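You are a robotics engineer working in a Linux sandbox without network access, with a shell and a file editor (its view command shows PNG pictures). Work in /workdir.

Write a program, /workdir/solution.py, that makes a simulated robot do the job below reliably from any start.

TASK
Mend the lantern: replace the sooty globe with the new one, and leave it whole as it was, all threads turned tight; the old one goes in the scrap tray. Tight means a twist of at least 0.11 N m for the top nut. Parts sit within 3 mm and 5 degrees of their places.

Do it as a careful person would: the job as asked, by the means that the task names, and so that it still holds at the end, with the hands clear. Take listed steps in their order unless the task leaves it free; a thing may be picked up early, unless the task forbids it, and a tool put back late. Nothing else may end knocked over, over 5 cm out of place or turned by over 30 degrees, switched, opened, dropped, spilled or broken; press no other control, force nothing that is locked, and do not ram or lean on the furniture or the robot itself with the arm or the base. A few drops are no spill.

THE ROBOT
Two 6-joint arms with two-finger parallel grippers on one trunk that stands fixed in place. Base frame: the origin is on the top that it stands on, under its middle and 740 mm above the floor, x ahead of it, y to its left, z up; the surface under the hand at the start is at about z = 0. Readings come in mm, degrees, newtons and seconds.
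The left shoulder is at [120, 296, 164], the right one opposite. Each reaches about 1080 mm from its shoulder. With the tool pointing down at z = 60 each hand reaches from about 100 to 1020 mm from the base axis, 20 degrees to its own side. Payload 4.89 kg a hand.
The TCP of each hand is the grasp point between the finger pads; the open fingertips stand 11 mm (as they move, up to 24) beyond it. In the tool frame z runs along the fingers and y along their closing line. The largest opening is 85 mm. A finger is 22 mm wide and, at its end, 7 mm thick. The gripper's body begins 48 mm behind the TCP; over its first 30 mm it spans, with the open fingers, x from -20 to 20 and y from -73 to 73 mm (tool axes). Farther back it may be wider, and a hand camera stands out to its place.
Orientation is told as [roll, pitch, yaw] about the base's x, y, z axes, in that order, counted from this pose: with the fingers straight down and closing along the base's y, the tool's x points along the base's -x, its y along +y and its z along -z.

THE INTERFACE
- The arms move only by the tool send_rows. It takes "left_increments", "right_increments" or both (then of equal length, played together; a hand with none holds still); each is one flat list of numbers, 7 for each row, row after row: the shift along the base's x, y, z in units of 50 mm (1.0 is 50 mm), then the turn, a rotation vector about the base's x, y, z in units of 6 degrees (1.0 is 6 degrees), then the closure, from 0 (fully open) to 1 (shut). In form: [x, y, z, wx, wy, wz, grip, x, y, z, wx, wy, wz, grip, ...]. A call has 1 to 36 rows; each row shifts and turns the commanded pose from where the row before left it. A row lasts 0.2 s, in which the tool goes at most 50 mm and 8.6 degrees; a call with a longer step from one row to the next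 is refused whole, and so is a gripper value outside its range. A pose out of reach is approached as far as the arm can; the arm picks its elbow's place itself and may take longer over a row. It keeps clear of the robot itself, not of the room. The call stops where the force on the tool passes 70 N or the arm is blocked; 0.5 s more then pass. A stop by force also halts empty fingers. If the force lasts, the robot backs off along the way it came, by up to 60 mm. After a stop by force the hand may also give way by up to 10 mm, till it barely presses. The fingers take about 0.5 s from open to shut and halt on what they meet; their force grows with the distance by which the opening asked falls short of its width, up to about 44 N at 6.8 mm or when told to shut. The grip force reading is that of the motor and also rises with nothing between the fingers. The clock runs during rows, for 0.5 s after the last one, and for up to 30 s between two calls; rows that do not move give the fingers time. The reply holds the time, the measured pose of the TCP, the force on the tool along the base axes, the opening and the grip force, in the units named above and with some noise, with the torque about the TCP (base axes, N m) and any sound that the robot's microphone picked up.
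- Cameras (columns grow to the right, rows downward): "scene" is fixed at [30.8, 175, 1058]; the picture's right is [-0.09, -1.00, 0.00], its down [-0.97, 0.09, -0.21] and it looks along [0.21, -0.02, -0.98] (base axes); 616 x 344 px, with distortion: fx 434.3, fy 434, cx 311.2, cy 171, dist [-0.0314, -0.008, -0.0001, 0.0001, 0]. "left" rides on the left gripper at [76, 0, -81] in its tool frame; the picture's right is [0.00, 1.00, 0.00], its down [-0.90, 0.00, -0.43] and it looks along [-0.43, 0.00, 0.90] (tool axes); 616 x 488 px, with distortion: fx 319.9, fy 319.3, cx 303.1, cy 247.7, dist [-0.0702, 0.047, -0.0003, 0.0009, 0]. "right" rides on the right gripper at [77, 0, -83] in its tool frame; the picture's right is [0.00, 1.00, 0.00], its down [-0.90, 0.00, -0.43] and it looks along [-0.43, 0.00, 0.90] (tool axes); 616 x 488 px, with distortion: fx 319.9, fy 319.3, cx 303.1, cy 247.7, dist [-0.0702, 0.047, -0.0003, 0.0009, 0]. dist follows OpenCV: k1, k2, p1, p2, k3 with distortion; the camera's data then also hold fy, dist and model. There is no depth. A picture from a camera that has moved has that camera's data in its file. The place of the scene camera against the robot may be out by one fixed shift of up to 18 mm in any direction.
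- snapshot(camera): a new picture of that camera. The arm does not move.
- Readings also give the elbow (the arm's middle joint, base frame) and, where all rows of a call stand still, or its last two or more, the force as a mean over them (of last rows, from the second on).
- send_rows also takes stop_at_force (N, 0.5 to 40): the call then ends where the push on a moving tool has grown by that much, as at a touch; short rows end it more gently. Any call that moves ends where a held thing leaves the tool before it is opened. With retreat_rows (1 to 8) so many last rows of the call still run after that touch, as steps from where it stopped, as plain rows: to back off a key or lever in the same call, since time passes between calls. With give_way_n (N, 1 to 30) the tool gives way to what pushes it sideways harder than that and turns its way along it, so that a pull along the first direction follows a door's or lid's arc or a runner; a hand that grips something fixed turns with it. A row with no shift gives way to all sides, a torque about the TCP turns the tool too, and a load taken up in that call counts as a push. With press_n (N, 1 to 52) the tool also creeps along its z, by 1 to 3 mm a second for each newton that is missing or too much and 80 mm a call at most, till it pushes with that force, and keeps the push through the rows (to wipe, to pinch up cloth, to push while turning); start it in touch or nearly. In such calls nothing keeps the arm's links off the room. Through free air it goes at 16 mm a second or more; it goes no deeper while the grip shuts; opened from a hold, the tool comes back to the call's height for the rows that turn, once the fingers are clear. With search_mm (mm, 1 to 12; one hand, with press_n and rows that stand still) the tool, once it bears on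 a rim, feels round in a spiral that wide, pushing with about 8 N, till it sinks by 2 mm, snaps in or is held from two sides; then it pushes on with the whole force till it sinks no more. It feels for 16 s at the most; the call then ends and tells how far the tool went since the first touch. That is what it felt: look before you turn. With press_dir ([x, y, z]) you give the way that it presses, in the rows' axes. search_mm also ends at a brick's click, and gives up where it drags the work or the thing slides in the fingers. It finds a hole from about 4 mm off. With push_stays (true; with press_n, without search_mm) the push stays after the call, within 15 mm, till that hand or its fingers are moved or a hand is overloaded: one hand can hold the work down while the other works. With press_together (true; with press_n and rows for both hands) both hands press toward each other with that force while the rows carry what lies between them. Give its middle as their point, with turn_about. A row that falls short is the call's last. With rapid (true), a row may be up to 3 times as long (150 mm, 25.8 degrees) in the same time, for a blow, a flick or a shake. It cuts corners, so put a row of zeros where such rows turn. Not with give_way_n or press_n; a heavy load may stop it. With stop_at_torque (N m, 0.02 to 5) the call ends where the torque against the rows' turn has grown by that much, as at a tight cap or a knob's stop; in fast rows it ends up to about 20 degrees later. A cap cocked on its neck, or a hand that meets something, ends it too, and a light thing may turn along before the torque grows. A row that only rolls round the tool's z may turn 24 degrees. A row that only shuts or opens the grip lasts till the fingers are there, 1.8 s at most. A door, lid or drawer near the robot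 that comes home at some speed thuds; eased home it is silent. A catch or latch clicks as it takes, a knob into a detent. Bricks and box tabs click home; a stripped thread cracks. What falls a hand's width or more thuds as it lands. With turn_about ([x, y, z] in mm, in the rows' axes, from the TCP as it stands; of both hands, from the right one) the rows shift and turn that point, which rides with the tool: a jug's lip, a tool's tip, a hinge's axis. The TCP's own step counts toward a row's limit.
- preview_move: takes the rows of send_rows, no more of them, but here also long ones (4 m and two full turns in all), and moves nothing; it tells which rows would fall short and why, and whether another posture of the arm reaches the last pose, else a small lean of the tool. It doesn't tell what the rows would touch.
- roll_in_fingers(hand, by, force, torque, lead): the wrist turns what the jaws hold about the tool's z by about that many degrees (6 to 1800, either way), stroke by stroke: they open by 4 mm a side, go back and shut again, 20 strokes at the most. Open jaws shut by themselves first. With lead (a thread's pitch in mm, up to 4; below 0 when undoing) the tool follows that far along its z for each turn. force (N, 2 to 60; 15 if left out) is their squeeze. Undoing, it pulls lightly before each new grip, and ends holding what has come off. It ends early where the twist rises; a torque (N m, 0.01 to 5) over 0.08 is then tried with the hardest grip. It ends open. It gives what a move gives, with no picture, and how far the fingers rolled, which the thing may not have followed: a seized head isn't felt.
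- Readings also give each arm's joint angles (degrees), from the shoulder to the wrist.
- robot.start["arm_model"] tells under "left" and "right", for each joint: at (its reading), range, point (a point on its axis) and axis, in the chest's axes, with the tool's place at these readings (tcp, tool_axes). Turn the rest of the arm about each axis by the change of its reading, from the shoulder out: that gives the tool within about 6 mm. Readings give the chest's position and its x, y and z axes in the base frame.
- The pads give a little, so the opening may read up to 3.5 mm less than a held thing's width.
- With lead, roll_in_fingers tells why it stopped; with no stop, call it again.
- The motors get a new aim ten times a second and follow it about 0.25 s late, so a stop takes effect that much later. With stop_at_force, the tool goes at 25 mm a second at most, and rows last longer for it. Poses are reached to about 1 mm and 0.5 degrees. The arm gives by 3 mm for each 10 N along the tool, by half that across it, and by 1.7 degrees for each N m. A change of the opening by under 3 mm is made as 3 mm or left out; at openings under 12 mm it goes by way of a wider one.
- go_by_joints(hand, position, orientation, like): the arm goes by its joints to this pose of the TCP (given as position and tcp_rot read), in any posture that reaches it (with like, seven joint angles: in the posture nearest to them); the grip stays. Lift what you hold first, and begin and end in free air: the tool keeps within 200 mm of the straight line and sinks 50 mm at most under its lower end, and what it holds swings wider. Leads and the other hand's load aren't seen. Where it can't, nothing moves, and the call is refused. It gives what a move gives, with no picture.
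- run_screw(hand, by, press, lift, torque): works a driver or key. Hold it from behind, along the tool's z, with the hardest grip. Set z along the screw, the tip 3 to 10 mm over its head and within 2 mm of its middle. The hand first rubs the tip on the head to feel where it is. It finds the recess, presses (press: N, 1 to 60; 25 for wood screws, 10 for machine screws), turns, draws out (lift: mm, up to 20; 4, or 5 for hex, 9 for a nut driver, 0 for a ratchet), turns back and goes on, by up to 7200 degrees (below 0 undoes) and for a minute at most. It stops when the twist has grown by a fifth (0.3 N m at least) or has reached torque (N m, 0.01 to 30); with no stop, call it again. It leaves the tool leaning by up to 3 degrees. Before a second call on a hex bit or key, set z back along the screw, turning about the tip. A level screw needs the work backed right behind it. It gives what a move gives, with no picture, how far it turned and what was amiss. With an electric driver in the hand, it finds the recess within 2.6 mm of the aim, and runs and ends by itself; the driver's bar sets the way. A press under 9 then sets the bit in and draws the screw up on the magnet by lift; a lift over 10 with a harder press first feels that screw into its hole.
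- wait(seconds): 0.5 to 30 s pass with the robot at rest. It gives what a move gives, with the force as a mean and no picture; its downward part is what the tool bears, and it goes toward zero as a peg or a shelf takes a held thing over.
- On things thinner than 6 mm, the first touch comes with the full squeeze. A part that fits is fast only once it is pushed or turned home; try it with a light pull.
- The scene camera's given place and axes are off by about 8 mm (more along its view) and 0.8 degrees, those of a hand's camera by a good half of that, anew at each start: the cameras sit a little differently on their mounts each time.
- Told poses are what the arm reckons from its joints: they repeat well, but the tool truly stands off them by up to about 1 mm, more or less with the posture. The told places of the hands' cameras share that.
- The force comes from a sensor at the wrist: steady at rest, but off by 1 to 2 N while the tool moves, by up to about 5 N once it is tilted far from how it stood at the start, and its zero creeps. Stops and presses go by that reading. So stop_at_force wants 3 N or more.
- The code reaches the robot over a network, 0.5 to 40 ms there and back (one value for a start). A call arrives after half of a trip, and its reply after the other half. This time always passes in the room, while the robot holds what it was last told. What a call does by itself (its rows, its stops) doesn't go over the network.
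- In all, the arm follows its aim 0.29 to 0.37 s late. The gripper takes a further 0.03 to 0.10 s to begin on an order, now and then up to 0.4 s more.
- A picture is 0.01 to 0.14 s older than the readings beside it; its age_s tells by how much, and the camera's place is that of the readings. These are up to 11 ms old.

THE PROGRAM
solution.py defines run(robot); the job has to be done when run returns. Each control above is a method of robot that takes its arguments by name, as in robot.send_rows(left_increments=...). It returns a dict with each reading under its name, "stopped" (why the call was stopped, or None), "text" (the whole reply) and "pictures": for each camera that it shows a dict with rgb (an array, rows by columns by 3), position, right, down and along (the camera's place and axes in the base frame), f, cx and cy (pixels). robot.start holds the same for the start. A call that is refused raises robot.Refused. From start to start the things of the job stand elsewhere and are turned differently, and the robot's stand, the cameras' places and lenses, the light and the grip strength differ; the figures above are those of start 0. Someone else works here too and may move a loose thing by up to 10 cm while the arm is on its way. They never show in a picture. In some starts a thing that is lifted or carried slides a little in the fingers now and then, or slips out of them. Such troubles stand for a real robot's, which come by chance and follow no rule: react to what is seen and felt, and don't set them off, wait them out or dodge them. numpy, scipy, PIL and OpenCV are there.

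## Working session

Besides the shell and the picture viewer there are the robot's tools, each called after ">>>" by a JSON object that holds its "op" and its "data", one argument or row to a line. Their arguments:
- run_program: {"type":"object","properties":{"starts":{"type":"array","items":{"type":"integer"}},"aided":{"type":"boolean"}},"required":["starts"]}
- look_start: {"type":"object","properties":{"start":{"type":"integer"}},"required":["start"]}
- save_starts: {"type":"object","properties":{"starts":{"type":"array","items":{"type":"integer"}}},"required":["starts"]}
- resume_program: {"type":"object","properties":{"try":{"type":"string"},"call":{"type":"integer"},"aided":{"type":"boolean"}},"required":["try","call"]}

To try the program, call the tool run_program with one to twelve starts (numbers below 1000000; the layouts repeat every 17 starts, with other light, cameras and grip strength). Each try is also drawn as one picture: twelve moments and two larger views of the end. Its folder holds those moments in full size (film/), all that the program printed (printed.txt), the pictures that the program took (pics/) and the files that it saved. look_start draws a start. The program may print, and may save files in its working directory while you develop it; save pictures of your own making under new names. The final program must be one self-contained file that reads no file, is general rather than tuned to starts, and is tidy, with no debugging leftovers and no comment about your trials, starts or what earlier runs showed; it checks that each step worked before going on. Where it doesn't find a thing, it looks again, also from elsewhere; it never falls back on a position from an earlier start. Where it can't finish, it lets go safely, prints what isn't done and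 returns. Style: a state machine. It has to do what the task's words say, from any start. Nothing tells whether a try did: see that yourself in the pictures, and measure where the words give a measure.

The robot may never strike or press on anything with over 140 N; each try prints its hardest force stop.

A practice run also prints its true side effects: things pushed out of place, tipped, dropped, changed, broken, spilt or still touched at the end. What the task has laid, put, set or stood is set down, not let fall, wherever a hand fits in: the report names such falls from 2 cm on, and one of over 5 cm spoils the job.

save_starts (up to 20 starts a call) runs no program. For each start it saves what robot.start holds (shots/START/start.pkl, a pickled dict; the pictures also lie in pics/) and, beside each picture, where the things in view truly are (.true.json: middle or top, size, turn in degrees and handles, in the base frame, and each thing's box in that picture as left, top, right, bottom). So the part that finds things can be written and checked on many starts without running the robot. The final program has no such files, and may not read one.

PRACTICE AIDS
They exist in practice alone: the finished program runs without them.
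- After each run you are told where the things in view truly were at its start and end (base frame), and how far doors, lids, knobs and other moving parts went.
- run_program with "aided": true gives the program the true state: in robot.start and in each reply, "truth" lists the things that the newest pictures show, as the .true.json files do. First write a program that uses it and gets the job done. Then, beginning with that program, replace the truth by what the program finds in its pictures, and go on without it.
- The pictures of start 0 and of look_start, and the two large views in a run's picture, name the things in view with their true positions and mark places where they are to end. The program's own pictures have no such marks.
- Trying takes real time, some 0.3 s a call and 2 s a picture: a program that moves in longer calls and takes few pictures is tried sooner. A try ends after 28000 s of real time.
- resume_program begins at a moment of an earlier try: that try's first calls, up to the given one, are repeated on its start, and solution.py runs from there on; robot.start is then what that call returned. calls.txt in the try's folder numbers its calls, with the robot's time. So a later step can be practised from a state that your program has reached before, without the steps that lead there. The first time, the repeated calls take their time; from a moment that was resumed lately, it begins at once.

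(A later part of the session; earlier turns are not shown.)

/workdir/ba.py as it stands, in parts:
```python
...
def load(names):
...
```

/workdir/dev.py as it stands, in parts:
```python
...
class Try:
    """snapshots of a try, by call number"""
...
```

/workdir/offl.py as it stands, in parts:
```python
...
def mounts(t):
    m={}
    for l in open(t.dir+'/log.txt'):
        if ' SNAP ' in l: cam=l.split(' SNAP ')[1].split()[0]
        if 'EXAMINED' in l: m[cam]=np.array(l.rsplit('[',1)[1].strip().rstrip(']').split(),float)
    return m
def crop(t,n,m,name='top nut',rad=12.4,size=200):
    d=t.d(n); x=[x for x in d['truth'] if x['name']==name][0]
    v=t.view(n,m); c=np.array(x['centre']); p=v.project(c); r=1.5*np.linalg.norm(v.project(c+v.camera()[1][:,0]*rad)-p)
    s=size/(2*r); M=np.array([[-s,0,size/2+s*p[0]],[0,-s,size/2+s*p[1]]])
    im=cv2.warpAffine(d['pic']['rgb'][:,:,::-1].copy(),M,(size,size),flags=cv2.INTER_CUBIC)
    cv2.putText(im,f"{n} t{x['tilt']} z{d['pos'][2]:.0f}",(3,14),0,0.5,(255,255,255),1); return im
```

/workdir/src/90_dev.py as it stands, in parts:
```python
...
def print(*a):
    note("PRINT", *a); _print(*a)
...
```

```bash
cd /workdir && sed -n 150,260p runs/022_start5/log.txt | grep -v "fit examine\|circle" | cut -c1-210 | sed 's/lantern//; s/left_//g'
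```

```text
      * EXAMINED top nut Where.TABLE [162.42  23.27  10.66] 174.91 [-0.03  0.08 -1.  ] 0.76 [ 1.03 -1.7   2.88 -0.18  0.47  0.18]
      * choose -60.00 [ 4.69  1.97 -0.  ] room 33.79
135 245.2 take/close_in/travel/rise/move l x8  [173.7, 23.6, 319.8] [-0.1, -0.3, -174.9] F[-0.7, -0.4, 1.2] T-0.01 g85.1/0.1 
136 250.6 take/close_in/travel/go/move l x24  [164.3, 18.9, 55.0] [0.8, 4.9, -60.0] F[-0.2, 0.4, 0.9] T0.02 g85.1/0.0 
137 take/close_in/look SNAP left tank[339.0, 168.0, 97.0]y-167t0 new[146.0, 103.0, 35.0]y-115t0 hood[339.0, 168.0, 165.0]y-167t0 nut[161.0, 23.0, 10.0]y176t180 soo[339.0, 169.0, 119.0]y-167t0
      * fit follow v1 1 12 [162.42  22.45  20.62] d [-0.35  0.    0.  ] lean [-161.27  -67.71] sup 0.51
138 251.9 take/close_in/go/move l x2  [164.3, 18.9, 55.0] [0.8, 4.9, -60.1] F[0.0, 0.4, 0.7] T0.02 g57.4/0.1 
139 254.2 take/close_in/feel/move l x8 {'stop_at_force': 3.5} [163.8, 20.5, 30.1] [0.8, 4.9, -60.0] F[0.3, 0.7, 0.7] T0.02 g56.6/0.2 
140 255.2 take/close_in/settle/move l x2  [163.8, 20.6, 30.2] [0.8, 4.9, -60.1] F[0.3, 0.7, 0.5] T0.02 g56.6/0.2 
141 256.2 take/close_in/settle/move l x2  [162.5, 21.4, 30.0] [0.8, 4.9, -60.1] F[0.1, 0.1, 0.5] T-0.01 g57.4/0.0 
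142 258.3 take/clasp/grip/move l x2  [162.5, 21.4, 30.0] [0.8, 4.9, -60.1] F[-0.3, 0.3, 0.5] T-0.01 g25.1/30.9 
143 259.9 take/lift/draw_clear/feel/move l x5 {'stop_at_force': 4.5} [162.5, 21.7, 42.2] [0.7, 4.9, -60.0] F[-0.4, 0.4, 0.0] T-0.01 g25.1/31.3 
144 take/lift/look_past_load/look SNAP left tank[339.0, 168.0, 97.0]y-167t0 new[146.0, 103.0, 35.0]y-115t0 hood[339.0, 168.0, 165.0]y-167t0 nut[161.0, 24.0, 22.0]y175t179 soo[339.0, 169.0, 119.0]y-167t0
      * fit look_past_load v1 1 12 [162.87  22.95  32.63] d [ 0.47  0.2  -0.19] lean [-160.85  -69.97] sup 0.41
      * choose -99.13 [59.24 -9.53  0.  ] room 40.00
146 264.6 park/set_down/travel/go/move l x18  [365.9, -21.9, 50.1] [0.1, 59.6, -99.1] F[-0.5, 0.1, -0.8] T0.0 g25.1/31.1 
147 park/set_down/look_past_load/look SNAP left tank[339.0, 168.0, 97.0]y-167t0 new[146.0, 103.0, 35.0]y-115t0 hood[339.0, 168.0, 165.0]y-167t0 nut[369.0, -4.0, 41.0]y149t125 soo[339.0, 169.0, 119.0]y-167t0 tra
      * fit look_past_load v1 1 12 [368.1  -13.63  46.14] d [0.06 0.18 0.84] lean [-120.02   19.67] sup 0.59
148 265.9 park/set_down/go/move l x3  [365.8, -21.9, 34.7] [0.1, 59.6, -99.1] F[-0.8, -0.2, -1.0] T0.0 g25.1/31.0 
149 268.6 park/set_down/feel/move l x22 {'stop_at_force': 3.5} [365.9, -21.9, 22.4] [0.1, 59.7, -99.1] F[-1.1, 0.3, 0.2] T-0.06 g25.1/30.8 stopped in row 11 (left hand): the force on the tool changed by as much
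150 269.8 park/set_down/release/let_go/grip/move l x2  [365.9, -21.9, 22.3] [0.1, 59.6, -99.0] F[-1.0, 0.3, -0.6] T-0.05 g57.4/0.1 
151 271.8 park/set_down/go/move l x7  [358.3, -68.5, 50.4] [0.1, 59.6, -99.0] F[-1.5, 0.0, -2.2] T-0.09 g57.4/0.0 
      * choose -24.13 [0. 0. 0.] room 40.00
      * choose -39.13 [0. 0. 0.] room 40.00
155 275.7 seek/find_at/overlook/travel/rise/move l x16  [358.1, -68.3, 320.3] [0.3, 0.0, -99.0] F[0.1, 1.1, 0.7] T-0.01 g57.4/0.0 
156 278.6 seek/find_at/overlook/travel/go/move l x11  [412.1, -39.2, 319.9] [-0.1, -0.2, -39.3] F[-0.2, -0.1, 0.6] T0.0 g57.4/0.1 
157 279.8 seek/find_at/overlook/grip/move l x2  [412.1, -39.2, 319.8] [-0.2, -0.2, -39.3] F[-0.3, -0.2, 0.6] T0.0 g85.1/0.2 
158 seek/find_at/overlook/look SNAP left tank[339.0, 168.0, 97.0]y-167t0 new[146.0, 103.0, 35.0]y-115t0 hood[339.0, 168.0, 165.0]y-167t0 nut[370.0, 7.0, 10.0]y106t180 soo[339.0, 169.0, 119.0]y-167t0
      * glimpses [(array([371.,   7.]), 1.0)]
      * EXAMINED top nut Where.TABLE [371.14   7.21  10.94] 175.14 [-0.01  0.08 -1.  ] 0.73 [ 1.03 -1.7   2.88 -0.18  0.47  0.18]
      * choose -45.00 [ 4.84  0.51 -0.  ] room 27.70
168 293.1 take/close_in/travel/rise/move l x8  [370.5, 7.1, 320.6] [-0.1, -0.1, -97.9] F[-0.2, -0.2, -0.1] T-0.03 g85.1/0.0 
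169 297.0 take/close_in/travel/go/move l x16  [370.9, 4.4, 55.6] [3.0, 3.6, -44.8] F[-0.3, 0.2, 0.4] T0.0 g85.1/0.1 
170 take/close_in/look SNAP left tank[339.0, 168.0, 97.0]y-167t0 new[146.0, 103.0, 35.0]y-115t0 hood[339.0, 168.0, 165.0]y-167t0 nut[370.0, 7.0, 10.0]y106t180 soo[339.0, 169.0, 119.0]y-167t0 tray[445.0, 403.0, 
      * fit follow v1 1 12 [370.7    5.99  20.9 ] d [-0.52 -0.38  0.  ] lean [-174.16  -18.45] sup 0.43
171 298.3 take/close_in/go/move l x2  [370.2, 3.3, 55.8] [3.0, 3.6, -44.8] F[0.5, 0.4, 0.7] T0.02 g57.4/0.1 
172 300.5 take/close_in/feel/move l x8 {'stop_at_force': 3.5} [370.0, 6.1, 31.4] [3.0, 3.6, -44.8] F[0.1, 0.2, 0.5] T0.03 g57.4/0.1 
173 301.6 take/close_in/settle/move l x2  [370.0, 6.0, 31.6] [3.0, 3.6, -44.8] F[0.0, 0.2, 0.5] T0.02 g57.4/0.1 
174 302.6 take/close_in/settle/move l x2  [371.1, 5.1, 30.6] [3.0, 3.6, -44.8] F[-0.5, 0.2, 0.8] T0.0 g57.4/0.1 
175 304.9 take/clasp/grip/move l x2  [371.0, 5.1, 30.6] [3.0, 3.6, -44.8] F[-0.5, 0.3, 0.9] T0.0 g25.1/30.8 
176 306.5 take/lift/draw_clear/feel/move l x5 {'stop_at_force': 4.5} [370.9, 5.2, 42.6] [3.0, 3.6, -44.8] F[-0.3, 0.6, 0.0] T0.0 g25.1/30.7 
177 take/lift/look_past_load/look SNAP left tank[339.0, 168.0, 97.0]y-167t0 new[146.0, 103.0, 35.0]y-115t0 hood[339.0, 168.0, 165.0]y-167t0 nut[370.0, 8.0, 22.0]y106t178 soo[339.0, 169.0, 119.0]y-167t0 tray[445
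      * fit look_past_load v1 1 12 [371.36   6.1   30.67] d [ 0.75  0.01 -2.24] lean [-175.1     5.87] sup 0.37
      * choose -99.13 [59.24 -9.53  0.  ] room 40.00
179 311.7 park/set_down/travel/go/move l x21  [367.0, -23.7, 51.5] [0.2, 59.7, -99.0] F[-0.5, -1.2, -1.7] T0.05 g25.1/31.2 
180 park/set_down/look_past_load/look SNAP left tank[339.0, 168.0, 97.0]y-167t0 new[146.0, 103.0, 35.0]y-115t0 hood[339.0, 168.0, 165.0]y-167t0 nut[370.0, -5.0, 42.0]y36t124 soo[339.0, 169.0, 119.0]y-167t0 tray
      * fit look_past_load v1 1 12 [369.48 -14.41  46.84] d [ 0.53 -0.63  1.75] lean [-119.7    21.46] sup 0.56
181 313.0 park/set_down/go/move l x3  [366.1, -22.9, 34.8] [0.2, 59.7, -98.9] F[-1.2, -0.2, -1.1] T-0.04 g25.1/31.2 
182 315.8 park/set_down/feel/move l x22 {'stop_at_force': 3.5} [366.1, -23.2, 22.4] [0.2, 59.7, -98.9] F[-1.1, -0.3, 0.2] T-0.04 g25.1/31.0 stopped in row 11 (left hand): the force on the tool changed by as muc
183 317.0 park/set_down/release/let_go/grip/move l x2  [366.1, -23.2, 22.3] [0.2, 59.7, -98.9] F[-1.4, -0.3, -0.5] T-0.07 g57.4/0.0 
184 319.1 park/set_down/go/move l x7  [358.2, -69.3, 50.1] [0.2, 59.7, -98.9] F[-0.9, -0.7, -1.5] T-0.02 g57.4/0.1 
      * choose -24.13 [0. 0. 0.] room 40.00
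      * choose -39.13 [0. 0. 0.] room 40.00
188 323.0 seek/find_at/overlook/travel/rise/move l x16  [358.3, -69.9, 320.2] [0.0, -0.1, -99.0] F[0.0, 0.0, 0.1] T-0.01 g57.4/0.0 
189 325.8 seek/find_at/overlook/travel/go/move l x11  [413.1, -40.0, 320.2] [-0.1, -0.2, -39.2] F[-0.4, 0.1, 0.4] T-0.01 g57.4/0.1 
190 327.2 seek/find_at/overlook/grip/move l x2  [413.1, -39.1, 320.3] [-0.1, -0.2, -39.2] F[0.3, -0.3, 0.0] T-0.02 g85.1/0.1 
191 seek/find_at/overlook/look SNAP left tank[339.0, 168.0, 97.0]y-167t0 new[146.0, 103.0, 35.0]y-115t0 hood[339.0, 168.0, 165.0]y-167t0 nut[370.0, 6.0, 10.0]y52t180 soo[339.0, 169.0, 119.0]y-167t0
      * glimpses [(array([372.,   6.]), 1.0)]
      * EXAMINED top nut Where.TABLE [371.6    6.07  10.62] 175.09 [-0.01  0.09 -1.  ] 0.71 [ 1.03 -1.7   2.88 -0.18  0.47  0.18]
      * choose -45.00 [ 4.89  0.46 -0.  ] room 26.35
201 340.6 take/close_in/travel/rise/move l x8  [371.3, 6.4, 320.3] [0.0, 0.0, -98.1] F[-0.3, 0.2, 0.6] T-0.03 g85.1/0.1 
```

```bash
cd /workdir && cat offl.py; python lg.py 022_start13 385 400; echo; python lg.py 022_start13 418 426; echo; python lg.py 022_start13 458 474
```

```text
from dev import *
import time
def note(*a): print('   ',*a)
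for f in ('50_arm.py','60_bench.py'): exec(compile(open('/workdir/src/'+f).read(),f,'exec'))
NAMES={'lantern tank':'tank','new globe':'new','lantern hood':'hood','top nut':'nut','sooty globe':'old'}
def bench_at(t,n,lost):
    """a bench with all but the lost part at their last true places"""
    b=Bench(); b.bare=np.ones(b.chart.places.shape[:2],bool); last={}
    for k in sorted(t.snaps):
        if k>n+12: break
        for x in t.snaps[k]['truth'] or []:
            if 'centre' in x: last[x['name']]=x
    b.tray=at_height(last['scrap tray']['centre'],0); b.tray_turn=last['scrap tray']['yaw']
    b.tank.place=at_height(last['lantern tank']['centre'],0)
    for name,attr in NAMES.items():
        p=getattr(b,attr)
        if attr=='tank' or name not in last: continue
        c=np.array(last[name]['centre'])
        if attr==lost: p.where=Where.LOST; print('truth',c,last[name]['tilt'])
        elif apart(c,b.tank.place)<5: p.where=Where.LANTERN
        else: p.where=Where.TABLE; p.place=at_height(c,0)
    return b,getattr(b,lost)
def mounts(t):
    m={}
    for l in open(t.dir+'/log.txt'):
        if ' SNAP ' in l: cam=l.split(' SNAP ')[1].split()[0]
        if 'EXAMINED' in l: m[cam]=np.array(l.rsplit('[',1)[1].strip().rstrip(']').split(),float)
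    return m
def crop(t,n,m,name='top nut',rad=12.4,size=200):
    d=t.d(n); x=[x for x in d['truth'] if x['name']==name][0]
    v=t.view(n,m); c=np.array(x['centre']); p=v.project(c); r=1.5*np.linalg.norm(v.project(c+v.camera()[1][:,0]*rad)-p)
    s=size/(2*r); M=np.array([[-s,0,size/2+s*p[0]],[0,-s,size/2+s*p[1]]])
    im=cv2.warpAffine(d['pic']['rgb'][:,:,::-1].copy(),M,(size,size),flags=cv2.INTER_CUBIC)
    cv2.putText(im,f"{n} t{x['tilt']} z{d['pos'][2]:.0f}",(3,14),0,0.5,(255,255,255),1); return im
385 seek../circle/tr l x9 [375.1,3.6,109.9] [0.0,0.0,-38.1] F[0.1,0.4,1.3] T0.01 g85.3/0.1
386 seek../circle/go l x2 [375.0,3.6,110.0] [0.0,0.0,-38.1] F[0.5,0.3,1.8] T0.02 g85.3/0.1
387 seek..circle SNAP 
388 seek../circle/go l x7 [375.1,3.5,109.9] [-0.1,-0.1,82.0] F[-0.7,0.6,1.6] T0.0 g85.3/0.0
389 seek..circle SNAP 
390 seek../circle/go l x12 [375.1,3.3,109.8] [-0.2,-0.1,-158.0] F[0.0,0.5,1.2] T0.03 g85.3/0.1
391 seek..circle SNAP 
 * examine v4 1 12 [375.46 3.08 0. ] d [-0.05 -0.05 0. ] sup 0.75
 * examine v4 1 12 [375.5 3.19 1.34] d [-0.01 0.05 1.34] lean [0.32 0.55] sup 0.84
 * examine v4 1 12 [375.56 3.1 20. ] d [-0.16 -0.05 0. ] lean [-0. 0.] sup 0.69
 * examine v4 1 12 [375.82 2.33 21.15] d [ 0.11 -0.83 1.15] lean [-171.86 -34.44] sup 0.73
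 * examine v4 1 12 [382.51 6.98 12.4 ] d [-0.47 -0.63 0. ] lean [ 43.79 -78.63] sup 0.36
 * examine v4 1 12 [382.07 6.94 8.48] d [-0.91 -0.68 -3.92] lean [ 29.83 -52.28] sup 0.46
 * examine v4 1 12 [383.37 4.31 12.4 ] d [-2.23 1.39 0. ] lean [ 12.17 -89.17] sup 0.33
 * examine v4 1 12 [382.37 4.49 8.03] d [-3.23 1.57 -4.37] lean [ 10.37 -52.63] sup 0.54
 * examine v4 1 12 [382.39 0.06 12.4 ] d [-1.16 0.96 0. ] lean [-37.84 -81.66] sup 0.32
 * examine v4 1 12 [381.69 -0. 14.37] d [-1.86 0.9 1.97] lean [ -62.27 -112.58] sup 0.38
 * examine v4 1 12 [366.48 -1.73 12.4 ] d [ 0.23 -0.69 0. ] lean [-42.7 79.22] sup 0.31
 * examine v4 1 12 [368.08 -0.56 18.01] d [1.84 0.48 5.61] lean [-54.62 111.22] sup 0.44
 * examine v1 1 12 [375.79 3.18 20. ] d [0.23 0.07 0. ] lean [-0. 0.] sup 0.92
 * examine v1 1 12 [375.44 3.41 20. ] d [-0.12 0.3 0. ] lean [-0. 0.] sup 0.83
 * examine v1 1 12 [375.55 2.98 20. ] d [-0.01 -0.12 0. ] lean [-0. 0.] sup 0.75
 * EXAMINED top nut Where.TABLE [375.56 3.1 10. ] 180.00 [ 0. 0. -1.] 0.69 [-2.1 -0.35 0.99 -0.04 0.21 -0.1 ]
 * choose 0.00 [ 0. -0. 0.] room 39.30
393 666.9 take/close_in/go l x21 [375.6,3.0,54.0] [-0.2,0.0,0.0] F[-0.2,1.0,1.2] T0.0 g85.3/0.0
394 take..close_in SNAP 
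 * follow v1 1 12 [375.49 2.9 20. ] d [-0.07 -0.2 0. ] lean [-0. 0.] sup 0.52
395 668.3 take/close_in/go l x2 [375.6,3.0,53.9] [-0.2,0.0,0.0] F[-0.3,0.9,1.8] T0.0 g57.2/0.0
396 670.4 take/close_in/feel l x7 {saf: 3.5} [375.2,3.3,29.7] [-0.2,0.0,0.0] F[-0.4,-0.2,1.5] T0.02 g57.2/0.0
397 671.5 take/close_in/settle l x2 [375.2,3.3,29.8] [-0.2,0.0,0.0] F[-0.2,-0.1,1.5] T0.02 g57.2/0.1
398 673.5 take/clasp/grip l x2 [375.3,3.3,29.9] [-0.2,0.0,0.0] F[-0.5,-0.1,1.8] T0.03 g25.2/24.1
399 take../draw_clear/feel l x5 {saf: 4.5} [375.2,3.4,41.7] [-0.2,0.0,0.0] F[-0.2,0.1,0.1] T-0.01 g25.2/23.7
400 take..past_load SNAP nut[376,3,22]y114t180
 * look_past_load v1 1 12 [375.88 3.49 30.98] d [ 0.49 0.49 -0.82] lean [-16.11 178.71] sup 0.40
 * choose -80.63 [59.2 9.77 -0. ] room 40.00

418 survey../use/tr l x6 [368.9,440.7,400.1] [-0.1,-0.2,0.0] F[0.2,0.1,1.3] T0.01 g85.3/0.0
420 710.2 survey/look_round/tr r x13 [399.3,-59.4,399.9] [-0.5,20.1,-0.3] F[0.2,0.1,-0.8] T0.03 g85.3/0.2
421 survey..ook_round SNAP 
422 seek../use/tr r x13 [369.3,-439.6,399.6] [-0.3,0.3,-0.4] F[0.4,0.0,-0.3] T0.0 g85.3/0.1
 * choose -50.68 [0. 0. 0.] room 40.00
 * choose -50.68 [0. 0. 0.] room 40.00
426 seek../overlook/tr l x17 [293.1,-76.8,319.8] [-0.4,-0.3,-50.6] F[0.5,0.2,1.6] T0.0 g85.3/0.0

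458 seek../overlook/grip l x2 [295.0,-77.9,319.9] [-0.1,0.1,-50.4] F[-0.6,0.1,0.7] T-0.01 g85.3/0.2
459 seek..overlook SNAP nut[261,-35,13]y10t90
 * glimpses [(array([260.,-35.]),0.32)]
461 seek../circle/tr l x9 [261.3,-34.3,115.5] [-0.2,-0.1,-50.4] F[0.4,0.0,1.3] T0.02 g85.3/0.1
462 seek../circle/go l x2 [261.3,-34.3,115.6] [-0.2,-0.2,-50.4] F[0.5,-0.1,1.3] T0.02 g85.3/0.0
463 seek..circle SNAP 
464 seek../circle/go l x7 [261.3,-34.5,115.5] [-0.2,-0.2,69.8] F[-0.1,0.4,1.6] T0.04 g85.3/0.1
465 seek..circle SNAP 
466 seek../circle/go l x12 [261.3,-34.5,115.3] [-0.3,-0.2,-170.4] F[0.3,0.6,1.6] T0.01 g85.3/0.0
467 seek..circle SNAP 
 * examine v4 1 12 [261.79 -43.27 12.4 ] d [-0.47 0.77 0. ] lean [-88.8 -14.62] sup 0.65
 * examine v4 1 12 [261.75 -43.21 12.22] d [-0.51 0.82 -0.18] lean [-85.56 -13.28] sup 0.68
 * examine v4 1 12 [258.85 -24.82 12.4 ] d [0.28 0.12 0. ] lean [88.87 14.19] sup 0.74
 * examine v4 1 12 [258.82 -24.83 13.04] d [0.26 0.1 0.64] lean [89.37 14.69] sup 0.75
 * examine v4 1 12 [258.85 -24.82 12.4 ] d [-0.24 0.05 0. ] lean [88.87 14.19] sup 0.74
 * examine v4 1 12 [258.82 -24.84 13.04] d [-0.27 0.02 0.64] lean [89.28 14.71] sup 0.75
 * examine v4 1 12 [261.76 -43.27 12.4 ] d [0.08 0.77 0. ] lean [-88.86 -14.27] sup 0.65
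 * examine v4 1 12 [261.76 -43.22 12.25] d [ 0.08 0.82 -0.15] lean [-85.52 -13.34] sup 0.68
 * examine v4 1 12 [261.92 -43.25 12.4 ] d [-2.91 -0.43 0. ] lean [-88.6 -15.84] sup 0.65
 * examine v4 1 12 [261.98 -43.19 12.45] d [-2.86 -0.36 0.05] lean [-86.28 -15.45] sup 0.65
 * examine v4 1 12 [258.85 -24.82 12.4 ] d [0.74 0.21 0. ] lean [88.88 14.16] sup 0.74
 * examine v4 1 12 [258.83 -24.83 13.03] d [0.71 0.2 0.63] lean [89.32 14.67] sup 0.76
 * examine v1 1 12 [258.34 -24.94 12.4 ] d [-0.52 -0.12 0. ] lean [88.88 14.16] sup 0.66
 * examine v1 1 12 [259.08 -25. 12.4 ] d [ 0.23 -0.19 0. ] lean [88.88 14.16] sup 0.68
 * examine v1 1 12 [258.77 -24.61 12.4 ] d [-0.09 0.21 0. ] lean [88.88 14.16] sup 0.90
 * examine v1 1 12 [258.82 -24.92 12.4 ] d [-0.04 -0.1 0. ] lean [88.88 14.16] sup 0.70
 * EXAMINED top nut Where.TABLE [260.43 -34.69 12.4 ] 90.00 [ 0.16 -0.99 0. ] 0.74 [-2.1 -0.35 0.99 -0.04 0.21 -0.1 ]
 * choose 99.05 [-2.36 14.81 0. ] room 40.00
469 take../travel/rise l x8 [261.1,-34.5,320.4] [-0.3,-0.2,-170.3] F[0.0,0.1,0.3] T0.0 g85.3/0.0
470 794.3 take/close_in/tr l x36 [271.2,-38.4,320.1] [14.1,1.9,91.6] F[0.2,-0.5,1.2] T-0.02 g85.3/0.1
471 796.6 take/close_in/tr l x8 [271.7,-38.1,57.6] [14.7,-0.3,99.0] F[0.0,-0.4,1.0] T0.02 g85.3/0.0
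472 take..close_in SNAP 
 * follow v1 1 12 [258.36 -24.31 12.4 ] d [-0.5 0.51 0. ] lean [88.88 14.16] sup 0.82
473 797.9 take/close_in/go l x2 [271.2,-37.7,58.0] [14.6,-0.2,99.0] F[0.1,-0.8,1.2] T-0.01 g57.2/0.1
474 800.5 take/close_in/feel l x9 {saf: 3.5} [262.7,-39.1,29.3] [14.7,-0.2,99.0] F[0.5,-0.6,1.1] T-0.03 g57.2/0.1
```

```bash
cd /workdir && grep -n -B8 "has slipped" runs/022_start13/log.txt | sed -n 10,32p | cut -c1-230; grep -n -B5 "has slipped" runs/022_start5/log.txt | sed -n 8,22p | cut -c1-230; sed -n 470,479p runs/022_start2/log.txt | cut -c1-250
```

```text
--
500-352 600.9 take/close_in/settle/move l x2  [367.2, -8.4, 29.6] [-0.1, -0.4, -15.4] F[-0.2, 0.3, 1.1] T0.0 g57.2/0.1 
501-353 602.0 take/close_in/settle/move l x2  [367.2, -8.4, 29.6] [-0.1, -0.4, -15.4] F[-0.4, 0.1, 1.2] T-0.01 g57.2/0.1 
502-354 604.2 take/clasp/grip/move l x2  [368.5, -9.1, 30.7] [-0.1, -0.4, -15.4] F[-0.1, 0.6, 1.1] T-0.01 g25.2/24.0 
503-355 605.9 take/lift/draw_clear/feel/move l x5 {'stop_at_force': 4.5} [368.5, -9.1, 42.2] [-0.1, -0.4, -15.4] F[-0.2, 0.8, -0.2] T-0.01 g25.2/24.1 
504-356 take/lift/look_past_load/look SNAP left tank[286.0, 135.0, 97.0]y-72t0 new[49.0, 114.0, 35.0]y-126t0 hood[286.0, 135.0, 165.0]y-72t0 nut[369.0, -9.0, 22.0]y-136t180 soo[286.0, 135.0, 119.0]y-72t0 tray[445.0, 403.0, 13.0]y-
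505-      * fit look_past_load v1 1 12 [368.24  -8.92  30.46] d [ 0.43 -0.21 -1.04] lean [ 33.56 176.34] sup 0.52
506-      * choose -100.78 [ 58.94 -11.22   0.  ] room 40.00
507-358 611.1 park/set_down/travel/go/move l x25  [362.2, -36.0, 53.5] [12.5, 51.5, -85.0] F[-1.1, -1.4, -0.2] T-0.08 g18.5/0.1 stopped in row 21 (left hand): the held thing left the tool; the commanded pose is now the measured on
508:      * PRINT park: the part has slipped out of the left hand
--
558-396 670.4 take/close_in/feel/move l x7 {'stop_at_force': 3.5} [375.2, 3.3, 29.7] [-0.2, 0.0, 0.0] F[-0.4, -0.2, 1.5] T0.02 g57.2/0.0 
559-397 671.5 take/close_in/settle/move l x2  [375.2, 3.3, 29.8] [-0.2, 0.0, 0.0] F[-0.2, -0.1, 1.5] T0.02 g57.2/0.1 
560-398 673.5 take/clasp/grip/move l x2  [375.3, 3.3, 29.9] [-0.2, 0.0, 0.0] F[-0.5, -0.1, 1.8] T0.03 g25.2/24.1 
561-399 675.2 take/lift/draw_clear/feel/move l x5 {'stop_at_force': 4.5} [375.2, 3.4, 41.7] [-0.2, 0.0, 0.0] F[-0.2, 0.1, 0.1] T-0.01 g25.2/23.7 
562-400 take/lift/look_past_load/look SNAP left tank[286.0, 135.0, 97.0]y-72t0 new[49.0, 114.0, 35.0]y-126t0 hood[286.0, 135.0, 165.0]y-72t0 nut[376.0, 3.0, 22.0]y114t180 soo[286.0, 135.0, 119.0]y-72t0 tray[445.0, 403.0, 13.0]y-13
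563-      * fit look_past_load v1 1 12 [375.88   3.49  30.98] d [ 0.49  0.49 -0.82] lean [-16.11 178.71] sup 0.40
564-      * choose -80.63 [59.2   9.77 -0.  ] room 40.00
565-402 682.7 park/set_down/travel/go/move l x33  [261.9, -51.9, 51.8] [-0.4, 60.0, -80.8] F[-1.6, -3.0, 0.0] T-0.24 g18.5/0.1 stopped in row 33 (left hand): the held thing left the tool; the commanded pose is now the measured one
566:      * PRINT park: the part has slipped out of the left hand
--
731-513 860.2 take/lift/draw_clear/feel/move l x5 {'stop_at_force': 4.5} [263.7, -43.0, 38.8] [0.4, 0.2, 104.9] F[0.0, 0.0, 0.0] T0.01 g24.7/24.2 
732-514 take/lift/look_past_load/look SNAP left tank[286.0, 135.0, 97.0]y-72t0 new[49.0, 114.0, 35.0]y-126t0 hood[286.0, 135.0, 165.0]y-72t0 nut[264.0, -44.0, 22.0]y-173t0 soo[286.0, 135.0, 119.0]y-72t0
794-554 844.9 take/close_in/go/move l x2  [358.3, 7.0, 54.3] [-0.2, 0.0, -45.1] F[-0.4, 0.8, 0.2] T0.0 g56.6/0.1 
795-555 847.0 take/close_in/feel/move l x7 {'stop_at_force': 3.5} [357.7, 7.0, 30.5] [-0.2, 0.0, -45.1] F[-0.9, 0.8, 0.0] T0.01 g56.6/0.1 
796-556 848.0 take/close_in/settle/move l x2  [357.7, 7.0, 30.6] [-0.2, 0.0, -45.1] F[-0.8, 0.9, 0.0] T0.0 g56.6/0.0 
797-557 849.5 take/clasp/grip/move l x2  [357.7, 7.0, 30.7] [-0.3, 0.0, -45.1] F[-0.7, 1.0, 0.1] T0.0 g25.1/30.7 
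798-558 850.8 take/lift/draw_clear/feel/move l x5 {'stop_at_force': 4.5} [357.8, 7.2, 42.7] [-0.2, -0.1, -45.1] F[0.0, -0.3, -0.7] T-0.01 g19.4/0.1 stopped in row 5 (left hand): the held thing left the tool; the commanded pose is 
799:      * PRINT take: the part has slipped out of the left hand
--
899-631 955.0 take/lift/draw_clear/feel/move l x5 {'stop_at_force': 4.5} [262.7, 22.1, 41.5] [-0.4, 0.1, -45.0] F[-0.4, 1.0, -0.8] T-0.01 g25.1/31.1 
900-632 take/lift/look_past_load/look SNAP left tank[339.0, 168.0, 97.0]y-167t0 new[146.0, 103.0, 35.0]y-115t0 hood[339.0, 168.0, 165.0]y-167t0 nut[262.0, 23.0, 21.0]y-15t180 soo[339.0, 169.0, 119.0]y-167t0 tray[445.0, 403.0, 13.0
901-      * fit look_past_load v1 1 12 [263.24  21.87  30.17] d [ 0.69 -0.22 -1.23] lean [107.13 143.89] sup 0.40
902-      * choose -76.44 [58.33 14.07 -0.  ] room 40.00
903-634 957.5 park/set_down/travel/go/move l x17  [265.8, 7.1, 56.7] [8.6, 29.4, -58.9] F[0.0, 0.8, -0.4] T0.06 g19.8/0.1 stopped in row 9 (left hand): the held thing left the tool; the commanded pose is now the measured one
904:      * PRINT park: the part has slipped out of the left hand
385 549.2 seek/look_round/travel/go/move r x13  [398.7, -60.5, 400.5] [-0.4, 20.0, -0.3] F[-0.3, -0.1, 0.3] T-0.02 g57.8/0.0 
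386 seek/look_round/look SNAP right tank[300.0, -56.0, 97.0]y-123t0 new[226.0, -249.0, 35.0]y33t0 hood[300.0, -56.0, 165.0]y-117t0 nut[346.0, -296.0, 13.0]y-34t90 soo[299.0, -57.0, 119.0]y-117t0
      * glimpses [(array([ 345., -297.]), 1.22)]
387 555.1 seek/find_at/use/travel/go/move r x13  [369.2, -440.5, 400.0] [-0.4, 0.3, -0.1] F[0.1, 0.2, 0.4] T-0.03 g57.8/0.1 
      * choose -58.29 [0. 0. 0.] room 40.00
      * choose -58.29 [0. 0. 0.] room 40.00
391 560.6 seek/find_at/overlook/travel/go/move l x24  [382.2, -359.0, 329.5] [-2.4, -4.3, -58.2] F[-3.9, 25.5, -11.1] T-0.07 g85.1/0.1 
      * PRINT seek: the left hand falls short
392 566.2 survey/look_round/use/travel/go/move l x25  [361.4, 456.3, 390.6] [2.2, 4.7, -0.1] F[-0.6, -0.6, -0.9] T0.01 g85.1/0.0 
      * PRINT survey: the left hand falls short
```

```bash
cd /workdir && python lg.py 022_start2 386 398 220; python - <<'EOF'
import pickle
L=pickle.load(open('/workdir/runs/022_start2/log.pkl','rb'))
for n in (388,389,390,391,392,393,394):
    name,k,r=L[n]
    print(n,name,r.get('left_joint angles'),r.get('left_elbow'),r.get('right_joint angles')); print('   ',r['text'][:400].replace('\n',' | ') if name!='send_rows' else [l for l in r['text'].split('\n') if not l.startswith(('left','right','chest','time'))])
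EOF
```

```text
386 seek..ook_round SNAP 
 * glimpses [(array([ 345.,-297.]),1.22)]
387 seek../use/tr r x13 [369.2,-440.5,400.0] [-0.4,0.3,-0.1] F[0.1,0.2,0.4] T-0.03 g57.8/0.1
 * choose -58.29 [0. 0. 0.] room 40.00
 * choose -58.29 [0. 0. 0.] room 40.00
391 seek../overlook/tr l x24 [382.2,-359.0,329.5] [-2.4,-4.3,-58.2] F[-3.9,25.5,-11.1] T-0.07 g85.1/0.1
 * PRINT seek: the left hand falls short
392 survey../use/tr l x25 [361.4,456.3,390.6] [2.2,4.7,-0.1] F[-0.6,-0.6,-0.9] T0.01 g85.1/0.0
 * PRINT survey: the left hand falls short
393 survey../use/tr l x4 [370.8,439.8,400.8] [0.1,0.0,0.0] F[-1.0,0.1,-0.5] T0.02 g85.1/0.1
395 569.6 survey/look_round/tr r x7 [328.8,-300.8,401.0] [-0.3,30.1,-0.5] F[-0.6,-0.4,0.3] T-0.04 g57.8/0.0
396 survey..ook_round SNAP 
397 survey../use/tr r x7 [368.8,-440.0,400.7] [-0.3,0.0,-0.2] F[-0.4,0.3,0.6] T-0.03 g57.8/0.0
388 preview_move None None None
    every row is in reach
389 preview_move None None None
    every row is in reach
390 preview_move None None None
    every row is in reach
391 send_rows [57.7, 59.6, 0.0, 2.3, 66.2, 87.5, -0.5] [249.9, 106.1, 379.2] [-33.0, -27.5, 0.0, 101.5, 72.6, 86.8, -31.9]
    []
392 send_rows [-29.4, -26.2, 0.0, 102.7, 73.5, 94.2, -29.4] [-100.0, 322.1, 544.9] [-29.1, -27.9, 0.0, 102.7, 74.9, 90.2, -29.0]
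    []
393 send_rows [-29.0, -27.7, 0.0, 102.6, 75.0, 90.1, -29.0] [-109.1, 318.0, 539.9] [-29.2, -27.9, 0.0, 102.7, 74.9, 90.2, -29.1]
    []
394 preview_move None None None
    every row is in reach
```

View /workdir/runs/022_start2/film.png

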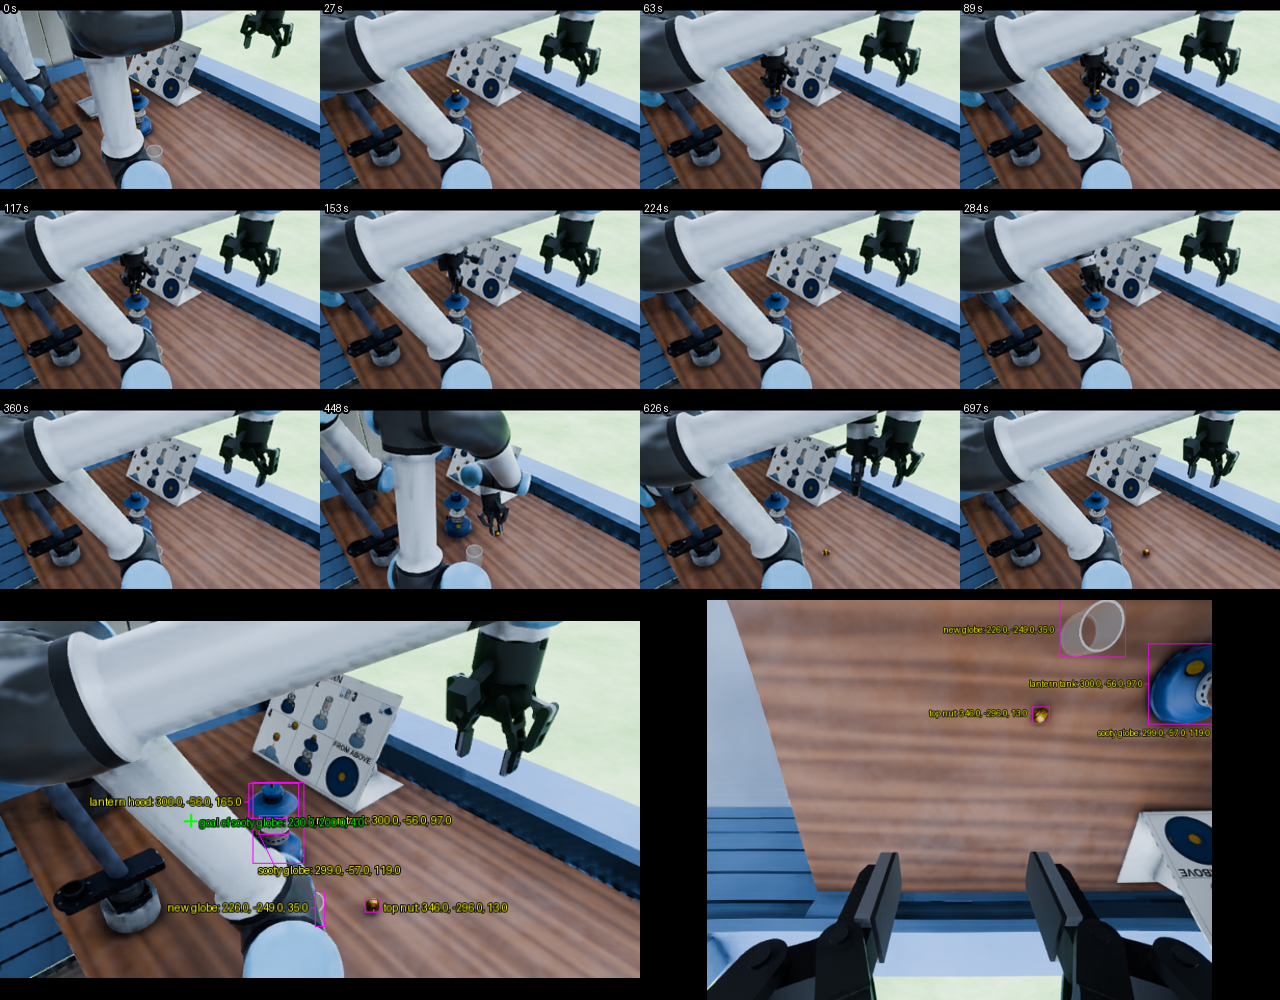

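```bash
cd /workdir && python lg.py 022_start13 436 459 200 | grep -v "examine v"; python lg.py 022_start13 474 494 200 | grep -v "examine v"
```

```text
437 743.5 take/close_in/go l x35 [253.0,-6.5,56.6] [-0.1,0.0,101.5] F[0.1,0.6,1.4] T0.03 g85.3/0.0
438 744.6 take/close_in/go l x2 [254.5,-7.2,59.5] [-0.1,0.0,101.5] F[-0.7,0.2,1.1] T0.0 g85.3/0.0
439 take..close_in SNAP 
 * follow v1 1 12 [251.43 6.35 12.4 ] d [-0.69 0.13 0. ] lean [88.15 18.16] sup 0.90
440 746.0 take/close_in/go l x2 [254.5,-7.2,59.4] [-0.1,0.0,101.4] F[-0.5,0.1,1.4] T-0.02 g57.2/0.1
441 748.7 take/close_in/feel l x10 {saf: 3.5} [254.2,-7.0,26.6] [-0.1,0.0,101.4] F[-0.6,-0.6,1.2] T0.05 g57.2/0.2
442 749.8 take/close_in/settle l x2 [254.2,-7.0,26.7] [-0.1,0.0,101.5] F[-0.3,-0.3,1.5] T0.04 g57.2/0.1
443 751.8 take/clasp/grip l x2 [254.1,-7.0,26.8] [-0.1,0.0,101.4] F[0.0,-0.2,1.1] T0.02 g24.4/23.5
444 take../draw_clear/feel l x5 {saf: 4.5} [254.2,-7.0,38.5] [-0.1,0.0,101.4] F[0.1,0.4,0.4] T0.0 g24.4/23.5
445 take..past_load SNAP nut[254,-4,24]y12t90
 * look_past_load v1 1 12 [250.87 5.53 24.97] d [-0.65 -0.82 0.87] lean [87.95 18. ] sup 0.83
 * choose 99.37 [-0. -0. 0.] room 16.24
447 755.6 park/set_down/tr l x5 [260.8,-37.8,53.0] [-0.2,-0.1,99.3] F[0.0,0.6,0.7] T0.01 g24.4/23.6
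448 park..past_load SNAP nut[261,-35,39]y10t90
 * look_past_load v1 1 12 [257.68 -24.79 39.24] d [-0.28 0.34 -0.25] lean [88.79 14.73] sup 0.89
449 757.0 park/set_down/go l x3 [260.9,-37.9,38.5] [-0.2,-0.1,99.3] F[-0.5,0.2,1.1] T0.04 g24.4/23.8
450 759.6 park/set_down/feel l x22 {saf: 3.5} [260.9,-37.7,26.7] [-0.2,-0.1,99.3] F[-0.2,0.0,2.0] T0.03 g24.4/23.8 STOP 11 force on
451 park../let_go/grip l x2 [260.8,-37.7,26.6] [-0.2,-0.1,99.3] F[-0.8,0.1,1.5] T0.03 g57.7/0.0
452 763.1 park/set_down/go l x7 [260.9,-38.0,82.1] [-0.2,-0.1,99.3] F[0.2,0.1,0.8] T-0.02 g57.7/0.1
 * choose -50.63 [0. 0. 0.] room 40.00
 * choose -50.63 [0. 0. 0.] room 40.00
456 seek../travel/rise l x8 [261.0,-38.2,319.9] [-0.2,-0.1,99.3] F[0.5,0.2,0.9] T0.0 g57.7/0.0
457 seek../overlook/tr l x22 [295.0,-77.9,320.0] [-0.1,0.1,-50.4] F[-0.4,0.2,0.5] T-0.01 g57.7/0.0
458 seek../overlook/grip l x2 [295.0,-77.9,319.9] [-0.1,0.1,-50.4] F[-0.6,0.1,0.7] T-0.01 g85.3/0.2
459 seek..overlook SNAP nut[261,-35,13]y10t90
 * glimpses [(array([260.,-35.]),0.32)]
474 800.5 take/close_in/feel l x9 {saf: 3.5} [262.7,-39.1,29.3] [14.7,-0.2,99.0] F[0.5,-0.6,1.1] T-0.03 g57.2/0.1
475 801.6 take/close_in/settle l x2 [264.8,-38.2,29.3] [15.1,-0.1,99.0] F[0.1,-0.8,1.3] T-0.02 g57.2/0.1
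476 802.7 take/close_in/settle l x2 [264.5,-37.2,29.0] [15.1,-0.1,99.0] F[0.0,-1.0,1.1] T-0.03 g57.2/0.0
477 804.7 take/clasp/grip l x2 [264.4,-37.2,29.0] [15.2,-0.1,99.0] F[0.0,-1.1,1.5] T-0.02 g24.7/24.3
478 take../draw_clear/feel l x5 {saf: 4.5} [264.6,-37.4,40.8] [15.1,-0.1,99.0] F[0.0,-0.5,0.2] T-0.03 g24.7/24.2
479 take..past_load SNAP nut[260,-35,24]y9t90
 * look_past_load v1 1 12 [257.43 -25.04 24.47] d [-1.16 -0.54 0.28] lean [89.04 13.8 ] sup 0.95
 * choose -80.63 [59.23 9.58 -0. ] room 40.00
481 814.5 park/set_down/tr l x35 [260.8,-46.9,50.6] [0.7,60.3,-80.2] F[-2.3,-2.8,-1.2] T-0.32 g24.7/24.1
482 park..past_load SNAP nut[259,-33,39]y-175t30
 * look_past_load v1 1 12 [258.98 -38.54 30.57] d [-1.33 0.04 0. ] lean [-29.4 -5.02] sup 0.83
483 815.9 park/set_down/go l x3 [262.5,-46.8,35.7] [0.7,60.2,-80.2] F[-1.8,-3.7,-0.2] T-0.27 g24.7/24.3
484 818.6 park/set_down/feel l x22 {saf: 3.5} [262.4,-46.9,24.2] [0.7,60.3,-80.2] F[-2.3,-3.3,0.9] T-0.34 g24.7/24.4 STOP 11 force on
485 park../let_go/grip l x2 [262.4,-46.9,24.1] [0.7,60.3,-80.2] F[-2.5,-3.1,0.2] T-0.35 g56.7/0.0
486 822.1 park/set_down/go l x7 [270.4,-93.4,51.5] [0.7,60.3,-80.2] F[-2.2,-3.3,-0.2] T-0.36 g56.7/0.0
 * choose -50.63 [0. 0. 0.] room 40.00
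 * choose -50.63 [0. 0. 0.] room 40.00
490 seek../travel/rise l x16 [270.1,-93.6,320.2] [0.0,0.0,-80.4] F[-0.2,0.3,0.4] T0.02 g56.7/0.1
491 seek../overlook/tr l x7 [294.1,-76.1,319.6] [-0.1,0.0,-50.5] F[-0.3,-0.2,1.2] T0.0 g56.7/0.0
492 seek../overlook/grip l x2 [294.1,-76.1,319.5] [-0.1,0.0,-50.5] F[-0.7,-0.1,1.5] T0.0 g84.8/0.1
493 seek..overlook SNAP nut[265,-44,10]y-172t0
 * glimpses [(array([265.,-44.]),1.0)]
```

```bash
cd /workdir && cat dev.py | head -60; cat > /tmp/v.py <<'EOF'
import sys; sys.path.insert(0,'/workdir')
from offl import *
t=Try('022_start13'); m=mounts(t)['left']
ims=[crop(t,n,m,size=250) for n in (383,387,389,391,394,400) if n in t.snaps]
t=Try('022_start5'); m=mounts(t)['left']
ns=[n for n in sorted(t.snaps) if 155<n<181]
ims+=[crop(t,n,m,size=250) for n in ns]
while len(ims)%5: ims.append(ims[0]*0)
cv2.imwrite('/workdir/pics/m.png',np.vstack([np.hstack(ims[i:i+5]) for i in range(0,len(ims),5)]))
EOF
python /tmp/v.py
```

```text
import glob,pickle,json,numpy as np,cv2
for f in sorted(glob.glob('/workdir/src/[1-4]*.py')): exec(compile(open(f).read(),f,'exec'))
def rpy(r,p,y): return Rotation.from_euler('xyz',[r,p,y],degrees=True).as_matrix()@TOOL_DOWN
def mkview(d,mount): return View(d['pic'],mount,(np.array(d['pos']),rpy(*d['rot']),d['gap']))
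def tru(d,name):
    t=[t for t in d['truth'] or [] if t['name']==name and 'centre' in t]
    return np.array(t[0]['centre']) if t else None
COL=dict(gleam=(0,128,255),blue=(0,255,255),unblue=(255,0,255),gold=(0,0,255),glass=(0,255,0),rim=(0,255,0),hole=(255,255,255),crease=(255,255,0))
def draw(view,bodies,size=420,pad=20):
    es=[e for b in bodies for e in outline(b,view)]
    if not es: return np.zeros((size,size,3),np.uint8)
    px=np.vstack([e[2] for e in es]); c=(px.min(0)+px.max(0))/2; w=(px.max(0)-px.min(0)).max()/2+pad; s=size/(2*w)
    M=np.array([[-s,0,size/2+s*c[0]],[0,-s,size/2+s*c[1]]])
    im=cv2.warpAffine(np.clip(view.rgb*(0.6+0.4*view.clear[...,None]),0,255).astype(np.uint8)[:,:,::-1],M,(size,size),flags=cv2.INTER_CUBIC)
    for kind,loc,p,n,sc in es:
        o=find_edges(view,kind,p,n,sc,2)
        for q,oo in zip(p,o):
            q=M@[q[0],q[1],1]; good=np.isfinite(oo) and abs(oo)<1
            cv2.circle(im,(int(q[0]*16),int(q[1]*16)),16 if good else 32,COL[kind] if good else (0,0,0),-1 if good else 1,cv2.LINE_AA,4)
    return im
def grid(ims,cols,out='/workdir/pics/m.png'):
    ims=list(ims)
    while len(ims)%cols: ims.append(np.zeros_like(ims[0]))
    cv2.imwrite(out,np.vstack([np.hstack(ims[j:j+cols]) for j in range(0,len(ims),cols)]))
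WHOLE=[(TANK,0),(SOOTY_GLOBE,84),(HOOD,145),(NUT,184)]
np.set_printoptions(precision=2,suppress=True,linewidth=200)
import os,re
class Try:
    """snapshots of a try, by call number"""
    def __init__(s,name):
        s.dir=sorted(glob.glob(f'/workdir/runs/{name}*'))[0]; s.log=pickle.load(open(s.dir+'/log.pkl','rb'))
        files=sorted([f for f in glob.glob(s.dir+'/pics/*.png') if not os.path.basename(f).startswith('000')],key=lambda f:int(os.path.basename(f).split('_')[0]))
        s.snaps={}; last=dict(s.log[0][2]); i=0
        s.who={int(l.split()[0]):l.split()[1] for l in open(s.dir+'/log.txt') if ' SNAP ' in l}
        for n,(name,k,r) in enumerate(s.log):
            if isinstance(r,str): continue
            if name=='snapshot':
                c=k['camera']
                if i<len(files):
                    assert c in files[i],(n,files[i])
                    s.snaps[n]=dict(file=files[i],cam=c,pic=r['pictures'][c],truth=r.get('truth'),pos=last[c+'_position'],rot=last[c+'_tcp_rot'],gap=last[c+'_finger_gap'])
                i+=1
            elif name!='preview_move': last.update(r)
    def d(s,n):
        d=s.snaps[n]
        if 'rgb' not in d['pic']: d['pic']['rgb']=cv2.imread(d['file'])[:,:,::-1].copy()
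        return d
    def view(s,n,mount=None): return mkview(s.d(n),np.zeros(6) if mount is None else mount)
    def rgb(s,n,scale=1.0): return cv2.resize(s.d(n)['pic']['rgb'][::-1,::-1,::-1].copy(),None,fx=scale,fy=scale,interpolation=cv2.INTER_AREA)
```

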